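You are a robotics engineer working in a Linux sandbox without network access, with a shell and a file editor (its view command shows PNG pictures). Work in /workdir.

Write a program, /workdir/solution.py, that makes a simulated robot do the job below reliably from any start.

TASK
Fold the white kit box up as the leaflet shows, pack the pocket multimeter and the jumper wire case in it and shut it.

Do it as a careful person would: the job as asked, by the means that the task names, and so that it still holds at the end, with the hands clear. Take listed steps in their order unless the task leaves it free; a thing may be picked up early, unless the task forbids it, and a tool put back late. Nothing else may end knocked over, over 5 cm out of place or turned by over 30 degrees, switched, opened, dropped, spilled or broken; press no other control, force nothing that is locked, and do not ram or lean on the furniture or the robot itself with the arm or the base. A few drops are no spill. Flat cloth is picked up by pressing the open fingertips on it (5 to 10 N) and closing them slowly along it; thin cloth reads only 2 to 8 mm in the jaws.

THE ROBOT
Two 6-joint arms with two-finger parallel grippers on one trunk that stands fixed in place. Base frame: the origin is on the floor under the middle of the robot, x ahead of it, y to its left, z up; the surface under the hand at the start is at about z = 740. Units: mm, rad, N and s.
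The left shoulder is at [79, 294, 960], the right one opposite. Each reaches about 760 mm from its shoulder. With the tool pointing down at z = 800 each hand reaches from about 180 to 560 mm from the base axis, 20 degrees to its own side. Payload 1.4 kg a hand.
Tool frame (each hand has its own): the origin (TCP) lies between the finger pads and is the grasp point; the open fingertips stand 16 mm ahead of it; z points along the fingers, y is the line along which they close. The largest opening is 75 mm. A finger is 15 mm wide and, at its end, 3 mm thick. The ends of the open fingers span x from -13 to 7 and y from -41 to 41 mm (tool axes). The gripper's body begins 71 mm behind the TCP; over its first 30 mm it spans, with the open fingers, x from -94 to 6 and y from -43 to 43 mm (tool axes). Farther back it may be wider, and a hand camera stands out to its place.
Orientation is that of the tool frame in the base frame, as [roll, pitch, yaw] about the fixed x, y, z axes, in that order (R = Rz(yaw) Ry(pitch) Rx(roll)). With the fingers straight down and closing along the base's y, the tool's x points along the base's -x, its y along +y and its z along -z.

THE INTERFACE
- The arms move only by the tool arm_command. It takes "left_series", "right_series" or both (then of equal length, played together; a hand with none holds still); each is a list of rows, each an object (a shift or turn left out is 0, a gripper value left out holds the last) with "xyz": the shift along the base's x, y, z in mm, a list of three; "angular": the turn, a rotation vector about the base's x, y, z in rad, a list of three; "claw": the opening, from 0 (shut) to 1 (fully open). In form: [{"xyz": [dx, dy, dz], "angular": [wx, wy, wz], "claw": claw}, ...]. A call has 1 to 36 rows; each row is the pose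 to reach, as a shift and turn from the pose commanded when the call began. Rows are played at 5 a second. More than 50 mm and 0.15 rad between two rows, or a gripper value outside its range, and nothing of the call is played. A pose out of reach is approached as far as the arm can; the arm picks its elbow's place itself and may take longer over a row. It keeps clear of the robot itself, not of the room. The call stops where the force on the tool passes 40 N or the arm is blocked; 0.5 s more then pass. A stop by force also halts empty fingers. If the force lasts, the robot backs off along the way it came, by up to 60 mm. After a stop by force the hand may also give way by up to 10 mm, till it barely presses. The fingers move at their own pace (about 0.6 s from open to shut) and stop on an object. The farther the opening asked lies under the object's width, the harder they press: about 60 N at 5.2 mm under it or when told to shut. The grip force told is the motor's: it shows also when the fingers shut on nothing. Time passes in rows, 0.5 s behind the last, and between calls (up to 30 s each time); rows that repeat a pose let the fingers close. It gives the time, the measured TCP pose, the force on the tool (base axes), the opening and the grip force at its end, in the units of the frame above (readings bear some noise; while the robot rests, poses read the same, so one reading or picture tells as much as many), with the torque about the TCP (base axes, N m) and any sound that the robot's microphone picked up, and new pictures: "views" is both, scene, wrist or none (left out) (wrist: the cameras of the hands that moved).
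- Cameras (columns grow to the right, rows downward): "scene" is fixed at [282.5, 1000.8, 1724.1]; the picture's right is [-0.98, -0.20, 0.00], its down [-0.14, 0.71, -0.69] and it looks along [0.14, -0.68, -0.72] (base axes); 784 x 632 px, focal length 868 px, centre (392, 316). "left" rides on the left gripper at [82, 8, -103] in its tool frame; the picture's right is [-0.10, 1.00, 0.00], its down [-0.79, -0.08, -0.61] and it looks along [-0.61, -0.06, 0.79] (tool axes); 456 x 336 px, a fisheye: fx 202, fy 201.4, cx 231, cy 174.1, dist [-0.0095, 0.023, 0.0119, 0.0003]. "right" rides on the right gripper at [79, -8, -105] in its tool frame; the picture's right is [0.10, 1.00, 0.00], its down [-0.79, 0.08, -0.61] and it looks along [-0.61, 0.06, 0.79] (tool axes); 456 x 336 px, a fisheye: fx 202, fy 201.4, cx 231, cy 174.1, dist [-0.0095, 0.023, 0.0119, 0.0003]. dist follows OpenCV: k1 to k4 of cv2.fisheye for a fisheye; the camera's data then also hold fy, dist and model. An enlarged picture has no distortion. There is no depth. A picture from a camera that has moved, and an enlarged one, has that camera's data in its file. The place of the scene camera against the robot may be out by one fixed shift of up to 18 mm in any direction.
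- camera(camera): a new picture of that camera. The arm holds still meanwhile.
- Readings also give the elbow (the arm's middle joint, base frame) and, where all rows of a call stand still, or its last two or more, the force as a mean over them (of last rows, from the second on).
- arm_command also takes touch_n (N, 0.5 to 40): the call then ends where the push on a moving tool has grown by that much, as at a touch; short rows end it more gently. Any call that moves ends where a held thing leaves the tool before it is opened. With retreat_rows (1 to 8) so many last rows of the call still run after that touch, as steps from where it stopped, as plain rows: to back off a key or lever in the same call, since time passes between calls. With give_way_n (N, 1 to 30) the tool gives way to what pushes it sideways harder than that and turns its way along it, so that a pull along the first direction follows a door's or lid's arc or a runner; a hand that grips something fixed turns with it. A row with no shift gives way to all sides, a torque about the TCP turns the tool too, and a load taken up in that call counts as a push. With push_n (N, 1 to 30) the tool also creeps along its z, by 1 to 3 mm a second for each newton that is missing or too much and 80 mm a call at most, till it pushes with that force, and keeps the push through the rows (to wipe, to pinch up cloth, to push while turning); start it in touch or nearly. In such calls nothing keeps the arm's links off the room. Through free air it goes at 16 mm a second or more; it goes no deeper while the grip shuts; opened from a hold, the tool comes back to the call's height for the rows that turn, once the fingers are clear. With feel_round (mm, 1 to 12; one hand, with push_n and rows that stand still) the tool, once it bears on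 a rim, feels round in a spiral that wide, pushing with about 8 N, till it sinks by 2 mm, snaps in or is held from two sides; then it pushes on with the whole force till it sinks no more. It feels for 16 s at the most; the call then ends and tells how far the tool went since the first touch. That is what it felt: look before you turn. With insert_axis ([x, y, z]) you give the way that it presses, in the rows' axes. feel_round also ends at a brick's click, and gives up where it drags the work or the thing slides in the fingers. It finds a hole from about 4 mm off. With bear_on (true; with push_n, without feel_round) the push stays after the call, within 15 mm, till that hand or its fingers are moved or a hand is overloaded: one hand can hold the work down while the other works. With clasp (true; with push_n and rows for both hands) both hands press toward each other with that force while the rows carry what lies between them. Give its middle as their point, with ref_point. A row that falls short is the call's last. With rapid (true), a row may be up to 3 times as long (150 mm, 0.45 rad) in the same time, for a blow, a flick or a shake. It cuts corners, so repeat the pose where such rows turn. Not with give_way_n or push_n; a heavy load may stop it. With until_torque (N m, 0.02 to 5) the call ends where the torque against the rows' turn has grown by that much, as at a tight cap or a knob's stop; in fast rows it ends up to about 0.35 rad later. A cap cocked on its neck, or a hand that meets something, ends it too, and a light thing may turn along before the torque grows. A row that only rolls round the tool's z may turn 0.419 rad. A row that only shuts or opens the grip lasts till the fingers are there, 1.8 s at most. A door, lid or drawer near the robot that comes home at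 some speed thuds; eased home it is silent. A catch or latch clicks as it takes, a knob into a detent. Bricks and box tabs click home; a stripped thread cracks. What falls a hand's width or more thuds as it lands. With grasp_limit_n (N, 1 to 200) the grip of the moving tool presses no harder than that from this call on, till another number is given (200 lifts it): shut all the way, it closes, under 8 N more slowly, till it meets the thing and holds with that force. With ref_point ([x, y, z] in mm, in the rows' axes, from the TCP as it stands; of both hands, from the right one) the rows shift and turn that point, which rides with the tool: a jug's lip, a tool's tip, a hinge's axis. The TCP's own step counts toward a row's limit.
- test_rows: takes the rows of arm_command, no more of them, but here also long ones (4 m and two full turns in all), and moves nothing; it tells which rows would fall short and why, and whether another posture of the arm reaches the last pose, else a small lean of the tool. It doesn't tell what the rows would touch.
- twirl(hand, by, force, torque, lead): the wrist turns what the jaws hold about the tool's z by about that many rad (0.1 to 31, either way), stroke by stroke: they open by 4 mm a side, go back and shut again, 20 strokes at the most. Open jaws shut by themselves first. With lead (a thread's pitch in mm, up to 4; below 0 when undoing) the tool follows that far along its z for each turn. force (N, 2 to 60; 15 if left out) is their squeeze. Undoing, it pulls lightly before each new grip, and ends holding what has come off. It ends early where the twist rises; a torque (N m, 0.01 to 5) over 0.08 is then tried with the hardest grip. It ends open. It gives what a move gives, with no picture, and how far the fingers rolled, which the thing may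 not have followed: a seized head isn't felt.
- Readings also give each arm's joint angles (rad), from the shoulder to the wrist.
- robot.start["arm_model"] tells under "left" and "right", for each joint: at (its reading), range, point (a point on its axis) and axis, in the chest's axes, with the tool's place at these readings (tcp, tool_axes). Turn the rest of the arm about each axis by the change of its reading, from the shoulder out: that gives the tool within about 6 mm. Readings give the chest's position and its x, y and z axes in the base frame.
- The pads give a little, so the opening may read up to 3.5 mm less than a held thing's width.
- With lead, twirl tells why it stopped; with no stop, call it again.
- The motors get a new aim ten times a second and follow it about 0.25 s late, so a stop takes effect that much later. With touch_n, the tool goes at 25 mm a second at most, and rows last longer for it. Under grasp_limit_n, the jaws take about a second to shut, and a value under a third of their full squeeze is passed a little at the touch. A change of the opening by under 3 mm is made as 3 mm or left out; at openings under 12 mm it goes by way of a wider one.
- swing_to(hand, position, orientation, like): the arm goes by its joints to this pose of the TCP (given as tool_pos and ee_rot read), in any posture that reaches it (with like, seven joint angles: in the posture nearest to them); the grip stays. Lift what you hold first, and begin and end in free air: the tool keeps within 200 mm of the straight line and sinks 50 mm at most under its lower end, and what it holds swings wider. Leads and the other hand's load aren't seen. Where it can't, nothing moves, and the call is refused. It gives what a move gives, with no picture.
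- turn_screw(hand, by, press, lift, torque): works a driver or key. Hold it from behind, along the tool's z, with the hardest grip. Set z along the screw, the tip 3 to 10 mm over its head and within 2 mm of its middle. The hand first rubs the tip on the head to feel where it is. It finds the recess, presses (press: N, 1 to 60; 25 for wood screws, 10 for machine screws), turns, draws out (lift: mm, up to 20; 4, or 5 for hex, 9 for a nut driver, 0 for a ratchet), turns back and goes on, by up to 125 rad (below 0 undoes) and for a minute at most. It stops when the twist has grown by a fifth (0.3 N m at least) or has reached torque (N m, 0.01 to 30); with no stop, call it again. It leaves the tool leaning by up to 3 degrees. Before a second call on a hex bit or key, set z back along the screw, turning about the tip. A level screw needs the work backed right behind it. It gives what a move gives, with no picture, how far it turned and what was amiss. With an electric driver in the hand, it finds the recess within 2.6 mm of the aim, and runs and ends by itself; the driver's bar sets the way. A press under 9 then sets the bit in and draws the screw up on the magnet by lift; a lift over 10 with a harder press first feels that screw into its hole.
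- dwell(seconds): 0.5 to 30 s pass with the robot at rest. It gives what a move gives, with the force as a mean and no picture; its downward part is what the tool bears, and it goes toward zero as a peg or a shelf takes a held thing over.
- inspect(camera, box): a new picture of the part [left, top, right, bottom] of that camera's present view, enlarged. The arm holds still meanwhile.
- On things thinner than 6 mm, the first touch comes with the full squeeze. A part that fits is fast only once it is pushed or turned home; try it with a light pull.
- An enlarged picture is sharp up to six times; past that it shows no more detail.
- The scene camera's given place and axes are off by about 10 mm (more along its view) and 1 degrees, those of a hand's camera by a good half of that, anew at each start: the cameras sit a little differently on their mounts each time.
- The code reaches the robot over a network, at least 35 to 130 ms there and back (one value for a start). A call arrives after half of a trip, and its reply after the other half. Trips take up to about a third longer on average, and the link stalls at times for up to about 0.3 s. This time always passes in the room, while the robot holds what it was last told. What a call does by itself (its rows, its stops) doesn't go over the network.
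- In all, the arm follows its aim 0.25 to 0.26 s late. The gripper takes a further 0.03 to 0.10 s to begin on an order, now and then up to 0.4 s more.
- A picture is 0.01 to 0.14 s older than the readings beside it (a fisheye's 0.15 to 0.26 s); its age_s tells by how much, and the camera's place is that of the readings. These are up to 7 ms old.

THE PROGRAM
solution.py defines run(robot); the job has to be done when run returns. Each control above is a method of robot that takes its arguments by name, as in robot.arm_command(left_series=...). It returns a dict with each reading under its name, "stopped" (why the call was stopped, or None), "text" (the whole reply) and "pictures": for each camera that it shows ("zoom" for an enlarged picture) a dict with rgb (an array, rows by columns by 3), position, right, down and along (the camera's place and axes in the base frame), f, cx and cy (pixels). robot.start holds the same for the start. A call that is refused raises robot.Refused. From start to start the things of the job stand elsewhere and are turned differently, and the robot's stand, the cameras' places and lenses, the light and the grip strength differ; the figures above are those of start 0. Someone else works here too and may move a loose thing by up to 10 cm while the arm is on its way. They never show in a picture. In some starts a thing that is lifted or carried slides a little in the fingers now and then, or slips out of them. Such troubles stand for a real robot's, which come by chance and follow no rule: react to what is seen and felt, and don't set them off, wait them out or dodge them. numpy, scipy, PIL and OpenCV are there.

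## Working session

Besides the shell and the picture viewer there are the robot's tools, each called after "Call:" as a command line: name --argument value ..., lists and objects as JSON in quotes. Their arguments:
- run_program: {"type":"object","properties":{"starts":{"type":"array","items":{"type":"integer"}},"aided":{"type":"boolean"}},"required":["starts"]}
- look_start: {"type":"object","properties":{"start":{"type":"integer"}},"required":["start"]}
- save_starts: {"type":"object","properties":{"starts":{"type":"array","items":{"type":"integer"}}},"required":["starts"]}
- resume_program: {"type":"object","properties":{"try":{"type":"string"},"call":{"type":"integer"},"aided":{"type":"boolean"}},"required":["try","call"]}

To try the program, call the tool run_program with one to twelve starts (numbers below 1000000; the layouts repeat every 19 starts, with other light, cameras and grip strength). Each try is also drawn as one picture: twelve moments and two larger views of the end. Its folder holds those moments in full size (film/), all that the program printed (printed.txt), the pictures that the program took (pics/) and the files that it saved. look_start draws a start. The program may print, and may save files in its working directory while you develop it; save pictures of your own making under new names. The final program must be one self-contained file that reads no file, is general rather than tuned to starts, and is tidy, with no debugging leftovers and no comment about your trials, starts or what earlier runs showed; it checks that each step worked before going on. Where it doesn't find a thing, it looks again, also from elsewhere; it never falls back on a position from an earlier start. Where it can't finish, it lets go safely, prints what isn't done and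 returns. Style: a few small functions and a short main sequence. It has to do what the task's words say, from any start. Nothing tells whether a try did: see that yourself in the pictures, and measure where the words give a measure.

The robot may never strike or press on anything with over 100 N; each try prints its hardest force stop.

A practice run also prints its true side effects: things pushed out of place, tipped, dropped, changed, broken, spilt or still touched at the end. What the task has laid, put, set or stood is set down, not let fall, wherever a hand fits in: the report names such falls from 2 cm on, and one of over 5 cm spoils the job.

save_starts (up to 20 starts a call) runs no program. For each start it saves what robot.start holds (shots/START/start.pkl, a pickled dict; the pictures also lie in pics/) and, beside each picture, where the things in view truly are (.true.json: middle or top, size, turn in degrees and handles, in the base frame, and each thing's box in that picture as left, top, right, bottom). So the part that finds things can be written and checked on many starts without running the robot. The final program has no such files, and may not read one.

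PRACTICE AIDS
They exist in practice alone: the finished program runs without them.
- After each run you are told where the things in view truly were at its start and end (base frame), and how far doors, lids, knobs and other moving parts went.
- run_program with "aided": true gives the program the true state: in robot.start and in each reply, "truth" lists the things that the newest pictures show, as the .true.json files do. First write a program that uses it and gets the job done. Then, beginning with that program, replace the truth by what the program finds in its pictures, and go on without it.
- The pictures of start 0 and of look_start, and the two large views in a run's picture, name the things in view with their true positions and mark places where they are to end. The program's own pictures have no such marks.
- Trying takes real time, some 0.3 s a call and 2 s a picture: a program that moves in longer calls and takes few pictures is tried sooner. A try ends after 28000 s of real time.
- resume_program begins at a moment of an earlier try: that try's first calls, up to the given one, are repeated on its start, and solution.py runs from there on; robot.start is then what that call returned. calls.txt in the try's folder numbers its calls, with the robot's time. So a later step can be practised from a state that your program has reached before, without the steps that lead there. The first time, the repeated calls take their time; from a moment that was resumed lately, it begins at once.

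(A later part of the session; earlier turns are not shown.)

```bash
cd /workdir && ls runs | tail -15 && wc -l src/*.py && cat src/c_vision.py
```

```text
090_start12
090_start13
090_start15
091_start10
091_start11
091_start13
091_start14
091_start17
091_start18
091_start3
091_start4
091_start5
091_start7
091_start8
091_start9
  322 src/a_geometry.py
  277 src/b_motion.py
  459 src/c_vision.py
  535 src/d_folding.py
  192 src/e_packing.py
  159 src/f_job.py
 1944 total


# ---------------------------------------------------------------- seeing

class Picture:
    """What a hand's fisheye camera shows. Its frame is where the camera is taken to be."""

    def __init__(self, rig, hand):
        rig.wait(0.5)
        data = rig.robot.camera(camera=hand)['pictures'][hand]
        self.hand, self.readings = hand, {h: (arm.reading, arm.width) for h, arm in rig.arms.items()}
        self.rgb = cv2.GaussianBlur(data['rgb'].astype('f4'), (0, 0), 0.6)
        _, self.table_level, blue = np.median(np.vstack([self.rgb[greenness(*self.rgb.T).T > 0.9], (62, 90, 83)]), 0)
        self.rgb[..., 2] *= 0.92 * self.table_level / blue
        self.focal, self.centre = np.array([data['f'], data['fy']]), np.array([data['cx'], data['cy']]) - 0.5
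        self.distortion = np.r_[data['dist'][::-1], 1]
        axes = Rotation.from_matrix(np.array([data['right'], data['down'], data['along']]).T).as_matrix()
        self.frame = pose(axes, data['position'])
        self.mount = inverse(rig.arms[hand].reading) @ self.frame
        self.errors = None  # of its arm in this posture, once they are known

    def place(self, rig, errors=None):
        """Work out where the camera was, and what of the arms stood in its view."""
        balls, errors = [], self.errors if errors is None else errors
        for hand, (reading, width) in self.readings.items():
            T = true_pose(hand, reading, errors if hand == self.hand and errors is not None else rig.belief.errors(hand))
            balls.append(arm_balls(hand, joints_for(hand, T), width))
            if hand == self.hand:
                self.frame = T @ rig.arms[hand].mount
                balls[-1] = balls[-1][:GRIPPER_BALLS - 4]
        self.eye, self.balls = self.frame[:3, 3], np.vstack(balls) + (0, 0, 0, 3)
        return self

    def pixels(self, points, frame=None):
        local = apply(inverse(self.frame if frame is None else frame), points)
        radius = np.hypot(local[..., :1], local[..., 1:2]) + 1e-9
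        angle = np.minimum(np.arctan2(radius, local[..., 2:]), 1.5)
        return self.centre + self.focal * local[..., :2] / radius * angle * np.polyval(self.distortion, angle ** 2)

    def within(self, pixels):
        return (np.abs(pixels - (228, 168)) < (226, 166)).all(-1) & (np.linalg.norm(pixels - self.centre, axis=-1) < 222)

    def shows(self, points):
        far, centres = np.linalg.norm(points - self.eye, axis=-1, keepdims=True), self.balls[:, :3] - self.eye
        depth = (points - self.eye) / far @ centres.T
        hidden = ((centres ** 2).sum(1) - depth ** 2 < self.balls[:, 3] ** 2) & (depth > 0) & (depth < far)
        return self.within(self.pixels(points)) & ~hidden.any(-1)

    def colours(self, pixels):
        """Red, green and blue at these pixels."""
        return np.moveaxis(cv2.remap(self.rgb, pixels.astype('f4'), None, cv2.INTER_LINEAR), -1, 0) * self.within(pixels)

    def whiteness(self, red, green, blue):
        return (1 - greenness(red, green, blue)) * (red > 0.6 * self.table_level)


def greenness(red, green, blue):
    """1 on the table, 0 on anything grey, white or blue."""
    return np.clip(((green - red) / (green + red + 1) - 0.03) / 0.08, 0, 1) * (blue < 1.15 * green)


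FINGER_MARKS = np.array([(4.5, -39.4, 13.9), (6.5, -61.0, -63.0), (4.5, 39.4, 13.9), (2.8, 62.5, -69.6)])  # left hand


def mounting(pictures):
    """How a camera sits on its hand, from where the open fingers' tips and outer corners show.

    The fingers are what stays dark in all the pictures."""
    first = pictures[0]
    light = np.max([p.rgb[..., 1] + 3 * np.maximum(p.rgb[..., 1] - p.rgb[..., 0], 0) for p in pictures], 0)
    light = cv2.resize(light, None, fx=4, fy=4)
    finger, around = np.percentile(light[560:1200, 320:1520], (15, 75))
    parts = cv2.connectedComponents(np.uint8(light < 0.6 * finger + 0.4 * around))[1]
    dark = (np.argwhere(parts[:1160] == parts[-1, 920])[:, ::-1] - 1.5) / 4
    marks = FINGER_MARKS if first.hand == 'left' else FINGER_MARKS[[2, 3, 0, 1]] * (1, -1, 1)
    seen = []
    for side, way in ((-1, (0, -1)), (-1, (-1, 0)), (1, (0, -1)), (1, (1, 0))):
        half = dark[side * (dark[:, 0] - first.centre[0]) > 0]
        seen.append(half[half @ way > (half @ way).max() - 1.5].mean(0))

    def mount(x):
        return first.mount @ pose(rotation(0.008 * x[:3]), 7 * x[3:])

    fit = least_squares(lambda x: np.r_[(first.pixels(marks, mount(x)) - seen).ravel() / 0.4, x], np.zeros(6))
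    debug(' mount', first.hand, fit.cost, fit.x)
    return mount(fit.x) if fit.cost < 25 else None


def drawn_blank():
    """The flat blank at two cells a mm: each cell holds the number of its panel, from 1, or 0."""
    sheet = np.zeros((1100, 700), np.uint8)
    for number, panel in enumerate(PANELS.values(), 1):
        cv2.fillPoly(sheet, [np.int32((panel.outline + SHEET_CORNER) * 32)], number, shift=4)
    return sheet


def blank_edges(spacing=5):
    """Points along the panels' outlines, on both faces: the panel's number, the point, the way along and the way out."""
    edges = []
    for number, panel in enumerate(PANELS.values()):
        sense = np.sign(cv2.contourArea(np.float32(panel.outline), True))
        for a, b in zip(np.array(panel.outline), np.roll(panel.outline, -1, 0)):
            length, along = np.linalg.norm(b - a), np.r_[unit(b - a), 0]
            for distance in np.arange((length / 2 - 2) % spacing + 2, length - 2, spacing):
                edges += [(number, np.r_[a, z] + distance * along, along, sense * cross(along, Z)) for z in (0, CARD)]
    return map(np.array, zip(*edges))


SHEET_CORNER = np.array([175, 210])
SHEET = drawn_blank()
EDGE_PANELS, EDGE_POINTS, EDGE_WAYS, EDGE_NORMALS = blank_edges()


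def covered(box, eye, points):
    """Whether the box lies on the lines of sight from the eye through these points."""
    hit = np.zeros(points.shape[:-1], bool)
    for number, frame in enumerate(box.frames.values(), 1):
        start, ways = apply(inverse(frame), eye), (points - eye) @ frame[:3, :3]
        for height in (0, CARD / 2, CARD):
            far = (height - start[2]) / (ways[..., 2] + 1e-9)
            cells = 2 * (start[:2] + far[..., None] * ways[..., :2] + SHEET_CORNER) + 0.5
            cells = np.clip(cells, 0, (699, 1099)).astype(int)
            hit |= (SHEET[cells[..., 1], cells[..., 0]] == number) & (far > 0)
    return hit


def edge_points(box, edges=slice(None), beside=0):
    frames = np.array(list(box.frames.values()))[EDGE_PANELS[edges]]
    return np.einsum('nij,nj->ni', frames[:, :3, :3], (EDGE_POINTS + beside)[edges]) + frames[:, :3, 3]


def bare(rig, eye, points, but=None):
    """Whether the lines of sight through these points go on to the table, past the things on it."""
    if rig.table is None:
        return np.ones(points.shape[:-1], bool)
    ground = eye + (points - eye) * (eye[2] - TABLE) / np.maximum(eye[2] - points[..., 2:], 1)
    hidden = [block.grown(6).covers(eye, points) for name, block in rig.things.items() if name != but]
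    return (on_top(rig.table, ground) > 6) & ~np.any(hidden, 0)


def outline(rig, box, picture):
    """The edge points where the box stands out against the table, with their pixels and the outward normals there."""
    points, eye = edge_points(box), picture.eye
    faces = (EDGE_POINTS - CARD / 2) * Z
    ways, *sides = (edge_points(box, beside=v) - points for v in (EDGE_WAYS, EDGE_NORMALS, faces))
    outward = np.cross(points - eye, ways)
    square = np.linalg.norm(outward, axis=1) > 0.3 * np.linalg.norm(points - eye, axis=1)
    signs = [np.sign((side * outward).sum(1)) for side in sides]
    outward *= (signs[0] / np.linalg.norm(outward, axis=1))[:, None]
    edges = np.flatnonzero(square & (signs[0] == signs[1]))
    around = points[edges] + np.array([0.7, 2.5, 4])[:, None, None] * outward[edges]
    edges = edges[~covered(box, eye, around).any(0) & picture.shows(around[1]) & bare(rig, eye, around[1])]
    pixels = picture.pixels(points[edges])
    normals = (picture.pixels((points + ways)[edges]) - pixels) @ [[0, -1], [1, 0]]
    normals *= np.sign(((picture.pixels((points + outward)[edges]) - pixels) * normals).sum(1, keepdims=True))
    return edges, pixels, normals / np.linalg.norm(normals, axis=1, keepdims=True)


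def card_edges(picture, pixels, normals, reach):
    """How far out along each normal the card gives way to the table, in pixels, and whether it does within reach.

    The card's cut edge is dark, so the change is looked for in hue rather than in brightness."""
    places = np.arange(-reach.max() - 9, reach.max() + 4, 0.5)
    red, green, blue = picture.colours(pixels[:, None] + places[:, None] * normals[:, None])
    white, table = np.float32(picture.whiteness(red, green, blue)), np.float32(greenness(red, green, blue))
    hue = green - red * np.median(np.r_[green[white > 0.9] / red[white > 0.9], 1])
    white, table = cv2.blur(white, (16, 1)), cv2.blur(table, (4, 1))
    likely = (np.roll(white, 8, 1) > 0.3) & (np.roll(table, 3, 1) < 0.5) & (np.roll(table, -4, 1) > 0.7)
    likely &= np.abs(places) <= reach[:, None]
    rise = np.roll(hue, -2, 1) - np.roll(hue, 2, 1)
    rows, best = np.arange(len(rise)), np.argmax(rise * likely / (1 + (places / reach[:, None]) ** 2), 1)
    before, peak, after = (np.roll(rise, -k, 1)[rows, best] for k in (-1, 0, 1))
    fine = np.clip((before - after) / np.minimum(before - 2 * peak + after, -1e-6) / 4, -0.5, 0.5)
    return places[best] + fine, likely[rows, best] & (peak > 4)


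def fit_outline(rig, picture, least=0.5):
    """Correct the belief by the box's outline in a picture. Returns whether at least this share of it was found."""
    belief, hand = rig.belief, picture.hand
    prior = np.r_[belief.mean, np.zeros(6)]
    spread = block_diag(belief.spread, np.diag(JOINT_SLACK ** 2))
    nudges = np.diag(np.sqrt(np.diag(spread)) / 1000)

    def scene(x):
        errors = x[ARM_PART[hand]] + np.r_[x[-6:], np.zeros(5)]
        return believed_box(x), true_pose(hand, picture.readings[hand][0], errors) @ rig.arms[hand].mount, errors

    x = prior
    for doubt in (3, 3, 2, 1, 0.5, 0.2, 0, 0):
        box, _, errors = scene(x)
        edges, pixels, normals = outline(rig, box, picture.place(rig, errors))
        if len(edges) < 20:
            return False
        slopes = np.array([((picture.pixels(edge_points(box, edges), frame) - pixels) * normals).sum(1) / nudge.sum()
                           for nudge in nudges for box, frame, _ in [scene(x + nudge)]]).T
        reach = np.clip(doubt * np.sqrt((slopes @ spread * slopes).sum(1)), 2.5, 36)
        offsets, found = card_edges(picture, pixels, normals, reach)
        change = np.zeros(len(x))
        for scale in (2, 1, 0.5, 0.25, 0.2):
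            weighted = slopes.T * found / (1 + ((offsets - slopes @ change) / (scale * reach)) ** 2)
            certainty = np.linalg.inv(spread) + weighted @ slopes
            change = np.linalg.solve(certainty, weighted @ offsets + np.linalg.solve(spread, prior - x))
        x = x + change
    fitting = found & (np.abs(offsets - slopes @ change) < 1)
    surprise = np.sqrt((x - prior) @ np.linalg.solve(spread, x - prior))
    debug_fit(picture, pixels, fitting, surprise, offsets - slopes @ change)
    if fitting.mean() < least or surprise > 8:
        return False
    belief.update(x[:-6], np.linalg.inv(certainty)[:-6, :-6])
    picture.errors = scene(x)[2]
    return True


CELL = 3
TABLE_CELLS = np.dstack([*np.mgrid[60:800:CELL, -560:720:CELL], np.full((247, 427), TABLE)])


def table_view(picture):
    """The colours at the table's cells; black where the picture does not show them."""
    shown = cv2.resize(np.uint8(picture.shows(TABLE_CELLS[::4, ::4])), TABLE_CELLS.shape[1::-1]) > 0
    return picture.colours(picture.pixels(TABLE_CELLS)) * shown


def search(pictures, evidence, covers, guess, yaws, size, rim=4):
    """Where on the table a thing's outline matches the evidence best, as x, y and yaw, and how well, up to 1.

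    The evidence is 1 for the thing and -1 for the table; covers(frame, eye, points) tells what the thing hides."""
    reach = np.arange(-(size // CELL), size // CELL + 1) * CELL
    points = np.dstack([*np.meshgrid(reach + guess[0], reach + guess[1], indexing='ij'), np.full(2 * reach.shape, TABLE)])
    ring, best = np.ones((2 * rim + 1,) * 2, np.uint8), (-1, None)
    evidence = [cv2.medianBlur(signs, 5) for signs in evidence]
    for yaw in yaws:
        masks = [np.float32(covers(on_table(*guess[:2], yaw), picture.eye, points)) for picture in pictures]
        match = 1
        for border in (cv2.erode, cv2.dilate):
            patterns = [mask - border(mask, ring) for mask in masks]
            score, seen = (sum(cv2.filter2D(kind(a), -1, kind(b), borderType=cv2.BORDER_CONSTANT)
                               for a, b in zip(evidence, patterns)) for kind in (np.positive, np.abs))
            match = match * np.maximum(score / (seen + np.abs(patterns).sum((1, 2)).max() / 2), 0)
        cell = np.unravel_index(match.argmax(), match.shape)
        best = max(best, (match[cell] ** 0.5, (*TABLE_CELLS[cell][:2], yaw)))
    return best[1], best[0]


def table_outline(pictures):
    """The corners of as much of the table top as has been seen."""
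    green = np.uint8(sum(greenness(*table_view(picture)) > 0.9 for picture in pictures) > 0)
    parts, sizes = cv2.connectedComponentsWithStats(cv2.morphologyEx(green, cv2.MORPH_OPEN, np.ones((4, 4))))[1:3]
    return cv2.convexHull(np.float32(TABLE_CELLS[(parts > 0) & (sizes[parts, cv2.CC_STAT_AREA] > 400), :2]))[:, 0]


def on_top(corners, points):
    """How far the points lie within the table's edges."""
    sides = np.roll(corners, -1, 0) - corners
    inward = sides[:, ::-1] * (-1, 1) / np.linalg.norm(sides, axis=1, keepdims=True)
    return (points[..., :2] @ inward.T - (corners * inward).sum(1)).min(-1)


def white_things(rig, picture, but=None):
    """1 at the table's cells that something white hides, -1 at those that show."""
    colours = table_view(picture.place(rig))
    return np.float32(picture.whiteness(*colours) - greenness(*colours)) * bare(rig, picture.eye, TABLE_CELLS, but)


def find_box(rig, picture, turns):
    """Search a picture for the box, as far as it is believed to be folded, and fit its outline."""
    evidence, angles, before = [white_things(rig, picture)], rig.box.angles, (rig.belief.mean, rig.belief.spread)
    place = rig.belief.mean[PLACE_PART]
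    for yaws, rim in ((turns, 7), (np.arange(-3, 4, 2), 4)):
        place, match = search([picture], evidence, lambda frame, eye, points: covered(Box(frame, angles), eye, points),
                              place, place[2] + yaws, 340, rim)
    debug(' box', np.array(place), str(round(match, 2)))
    rig.belief.reset(PLACE_PART, place, (12, 12, 4))
    if match > 0.15 and fit_outline(rig, picture):
        return True
    rig.belief.update(*before)
    return False


def gauge(rig, picture, name):
    """The angle at which a panel hides just what it does of the table. Where several do, the expected one."""
    evidence, expected = white_things(rig, picture), rig.box.angles[name]
    near = (evidence != 0) & (np.linalg.norm(TABLE_CELLS - rig.box.crease(name)[:3, 3], axis=-1) < 260)
    return max([expected, *range(-18, 121, 6)], key=lambda angle: evidence[near] @ covered(
        rig.box.folded({name: angle}), picture.eye, TABLE_CELLS[near]) - 20 * (angle != expected) - abs(angle - expected) / 5)


def leaflet_at(frame, thickness=150):
    return Block('leaflet', frame @ turn(Y, 27), (0, -210, 0), (thickness, 210, 297))


def find_leaflet(rig, pictures):
    evidence = [white_things(rig, p) * ~covered(rig.box, p.eye, TABLE_CELLS) for p in pictures]
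    place = 620, 150, 0
    for turns in (range(-40, 41, 5), range(-6, 7, 2), range(-2, 3)):
        place, match = search(pictures, evidence, lambda frame, eye, points: leaflet_at(frame, 3).covers(eye, points),
                              place, place[2] + np.array(turns), 300)
    debug(' leaflet', np.array(place), round(match, 2))
    if match > 0.3:
        rig.things['leaflet'] = leaflet_at(on_table(*place))
    return match > 0.3


ITEM_SIZES = {'jumper wire case': (50, 115, 18), 'pocket multimeter': (54, 108, 16)}


def item_at(name, frame):
    width, length, height = ITEM_SIZES[name]
    return Block(name, frame, (-width / 2, -length / 2, 0), (width / 2, length / 2, height))


def find_item(rig, name, pictures):
    """Search the table for an item by its outline. The case is the one with blue on it."""
    evidence, is_case = [], name == 'jumper wire case'
    for picture in pictures:
        red, green, blue = table_view(picture.place(rig))
        bluish = cv2.blur(np.float32((blue > 1.15 * green) & (blue > 1.35 * red)), (35 if is_case else 21,) * 2) > 0.01
        shown = (green > 0) & bare(rig, picture.eye, TABLE_CELLS, name) & ~covered(rig.box, picture.eye, TABLE_CELLS)
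        evidence.append(np.float32(1 - 2 * greenness(red, green, blue)) * shown * (bluish == is_case))
    last = rig.things[name].frame if name in rig.things else on_table(450, -200, 0)
    place = *last[:2, 3], heading(last)
    for turns in (range(-90, 90, 10), range(-8, 9, 2), range(-2, 3)):
        place, match = search(pictures, evidence, lambda frame, eye, points: item_at(name, frame).covers(eye, points),
                              place, place[2] + np.array(turns), 110, rim=3)
    debug(' item', name, np.array(place), round(match, 2))
    if match > 0.47:
        rig.things[name] = item_at(name, on_table(*place))
    return match > 0.47


FACE_CELL = 1.5


def plan_view(picture, frame, size):
    """The pattern that a picture shows in a frame's plane, so far to each side of its origin."""
    x, y = (np.arange(-(half // FACE_CELL), half // FACE_CELL + 1) * FACE_CELL for half in size)
    points = apply(frame, np.dstack(np.meshgrid(x, y, 0, indexing='ij')))
    shades = np.log(np.dstack(picture.colours(picture.pixels(points))) + 20).astype('f4')
    shades += 3 * (shades - shades.mean(-1, keepdims=True))
    return shades - cv2.GaussianBlur(shades, (0, 0), 5)


def face_of(item, picture):
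    return plan_view(picture, item.frame @ shift(0, 0, item.high[2]), np.subtract(item.high[:2], 2))


def recognise(item, face, picture, frames, reach):
    """The item in the one of the frames, shifted by up to reach, in which its top looks most like the face; or None."""
    best, found = 0.62, None
    for frame in frames:
        view = plan_view(picture, frame @ shift(0, 0, item.high[2]), np.add(item.high[:2], reach - 2))
        scores = cv2.matchTemplate(view, face, cv2.TM_CCOEFF_NORMED)
        if scores.max() > best:
            offset = (np.unravel_index(scores.argmax(), scores.shape) - np.array(scores.shape) // 2) * FACE_CELL
            best, found = scores.max(), item._replace(frame=frame @ shift(*offset, 0))
    debug(' recognise', item.name, round(100 * best), found and describe(found.frame))
    return found


def spot(rig, name, picture):
    """Find an item in a picture: in the box by its face, or on the table by its outline."""
    frames = [rig.box.frame @ shift(0, 0, CARD) @ turn(Z, yaw) for yaw in range(0, 360, 4)]
    found = name in rig.faces and recognise(rig.things[name], rig.faces[name], picture.place(rig), frames, 90)
    if found:
        rig.things[name] = found
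    return bool(found) or find_item(rig, name, [picture])


def gone(rig, name, picture):
    """Whether a picture shows the table where an item should be."""
    item = rig.things[name]
    points = apply(item.frame, np.mgrid[-0.7:0.7:5j, -0.85:0.85:9j, 1:2].reshape(3, -1).T * item.high)
    return (greenness(*picture.colours(picture.pixels(points)[None])) * picture.shows(points)).mean() > 0.3


SURVEY_VIEWS = (  # the hand, its place and its pointing
    ('left', (330, 330, 960), (0, 0, 0)), ('left', (370, 100, 970), (180, 20, 180)), ('left', (330, -20, 950), (0, 0, 0)),
    ('left', (330, 120, 900), (0, 0, -90)), ('left', (330, 200, 880), (0, 0, 70)),
    ('right', (330, 50, 880), (0, 0, -30)), ('right', (330, 0, 900), (0, 0, 90)), ('right', (330, -50, 950), (0, 0, 0)),
    ('right', (420, -220, 980), (180, 25, 180)), ('right', (330, -300, 960), (0, 0, 0)))


def survey(rig):
    """Learn how the cameras and the arms stand, and where the blank, the table, the leaflet and the items are."""
    for offset in ((0, 0, 0), (-30, 45, 20), (-30, -45, 20)):
        pictures, rig.table = [], None
        rig.belief.reset(PLACE_PART, (380, 100, 0), 100)
        for hand, place, way in SURVEY_VIEWS:
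            rig.park(other(hand))
            rig.travel(hand, Step(pose(pointing(*way), np.add(place, offset)), WIDEST))
            pictures.append(Picture(rig, hand))
        for hand, arm in rig.arms.items():
            arm.mount = mounting([picture for picture in pictures if picture.hand == hand])
        if any(arm.mount is None for arm in rig.arms.values()):
            continue
        if not any(find_box(rig, picture, np.arange(-48, 49, 6)) for picture in pictures):
            continue
        for picture in pictures:
            fit_outline(rig, picture)
        rig.table = table_outline([picture.place(rig) for picture in pictures[:3] + pictures[-3:]])
        if find_leaflet(rig, pictures[:3]):
            break
    else:
        raise Failed('the box or the leaflet is not to be seen')
    for name in [name for name in ITEM_SIZES if not find_item(rig, name, pictures[-3:])]:
        seek(rig, name)


def vantage(rig, hand, target, distance):
    """Bring a hand's camera to where it sees the target past the fingers, and take a picture."""
    options = []
    for azimuth, tilt, share in itertools.product((90, 125, 160, 55), (0, 15, 30), (1, 0.8)):
        axes = pointing(heading(rig.box.frame) + SIDE[hand] * azimuth, tilt, 180)
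        sight = np.array([80, 0, -104]) + distance * share * np.array([-0.21, 0, 0.98])
        options.append((abs(azimuth - 90) / 10 + tilt / 5 + 20 * (1 - share), Step(pose(axes, target - axes @ sight), WIDEST)))
    room = rig.alone if rig.idle(other(hand)) else rig.clearance
    rig.travel(hand, best_of('look', options, lambda step: room(hand, [step], working=False)))
    return Picture(rig, hand)


def overview(rig, names=()):
    """Look at the box from above, find it anew and read the angles of the named creases. Returns the picture."""
    middle = 0.7 * np.mean([np.mean(PANELS[name].outline, 0)[1] for name in names] or [60])
    for hand in (rig.worker, other(rig.worker)):
        try:
            picture = vantage(rig, hand, apply(rig.box.frame, (0, middle, 0)), 330)
        except NoRoom:
            continue
        rig.belief.loosen()
        if fit_outline(rig, picture, 0.75) or find_box(rig, picture, np.arange(-30, 31, 6)):
            rig.belief.expect({name: gauge(rig, picture, name) for name in names}, 5)
            if fit_outline(rig, picture):
                return picture
        rig.park(hand)
    raise Failed('the box is not to be seen')


def look(rig, hand):
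    """Correct the belief, and this hand's aim, by a picture from where the hand stands."""
    picture = Picture(rig, hand)
    rig.belief.loosen()
    if not fit_outline(rig, picture, 0.35):
        raise Failed('the box is not where it was')
    rig.arms[hand].errors = picture.errors
    debug_look(rig, picture)
    for name in ITEM_SIZES:
        if gone(rig, name, picture):
            rig.astray.add(name)
            raise Failed(f'the {name} is not where it was')


def seek(rig, name):
    """Look for an item where it was last, and then in the box and over the rest of the table."""
    known = [rig.things[name].frame[:3, 3], rig.box.frame[:3, 3]] if name in rig.things else []
    for target in known + [(x, y, TABLE) for x, y in ((420, -250), (540, -200), (300, -300), (400, -100), (480, -350))]:
        with contextlib.suppress(NoRoom):
            if spot(rig, name, vantage(rig, 'right', target, 300)):
                return rig.astray.discard(name)
    raise Failed(f'the {name} is not to be seen')
```

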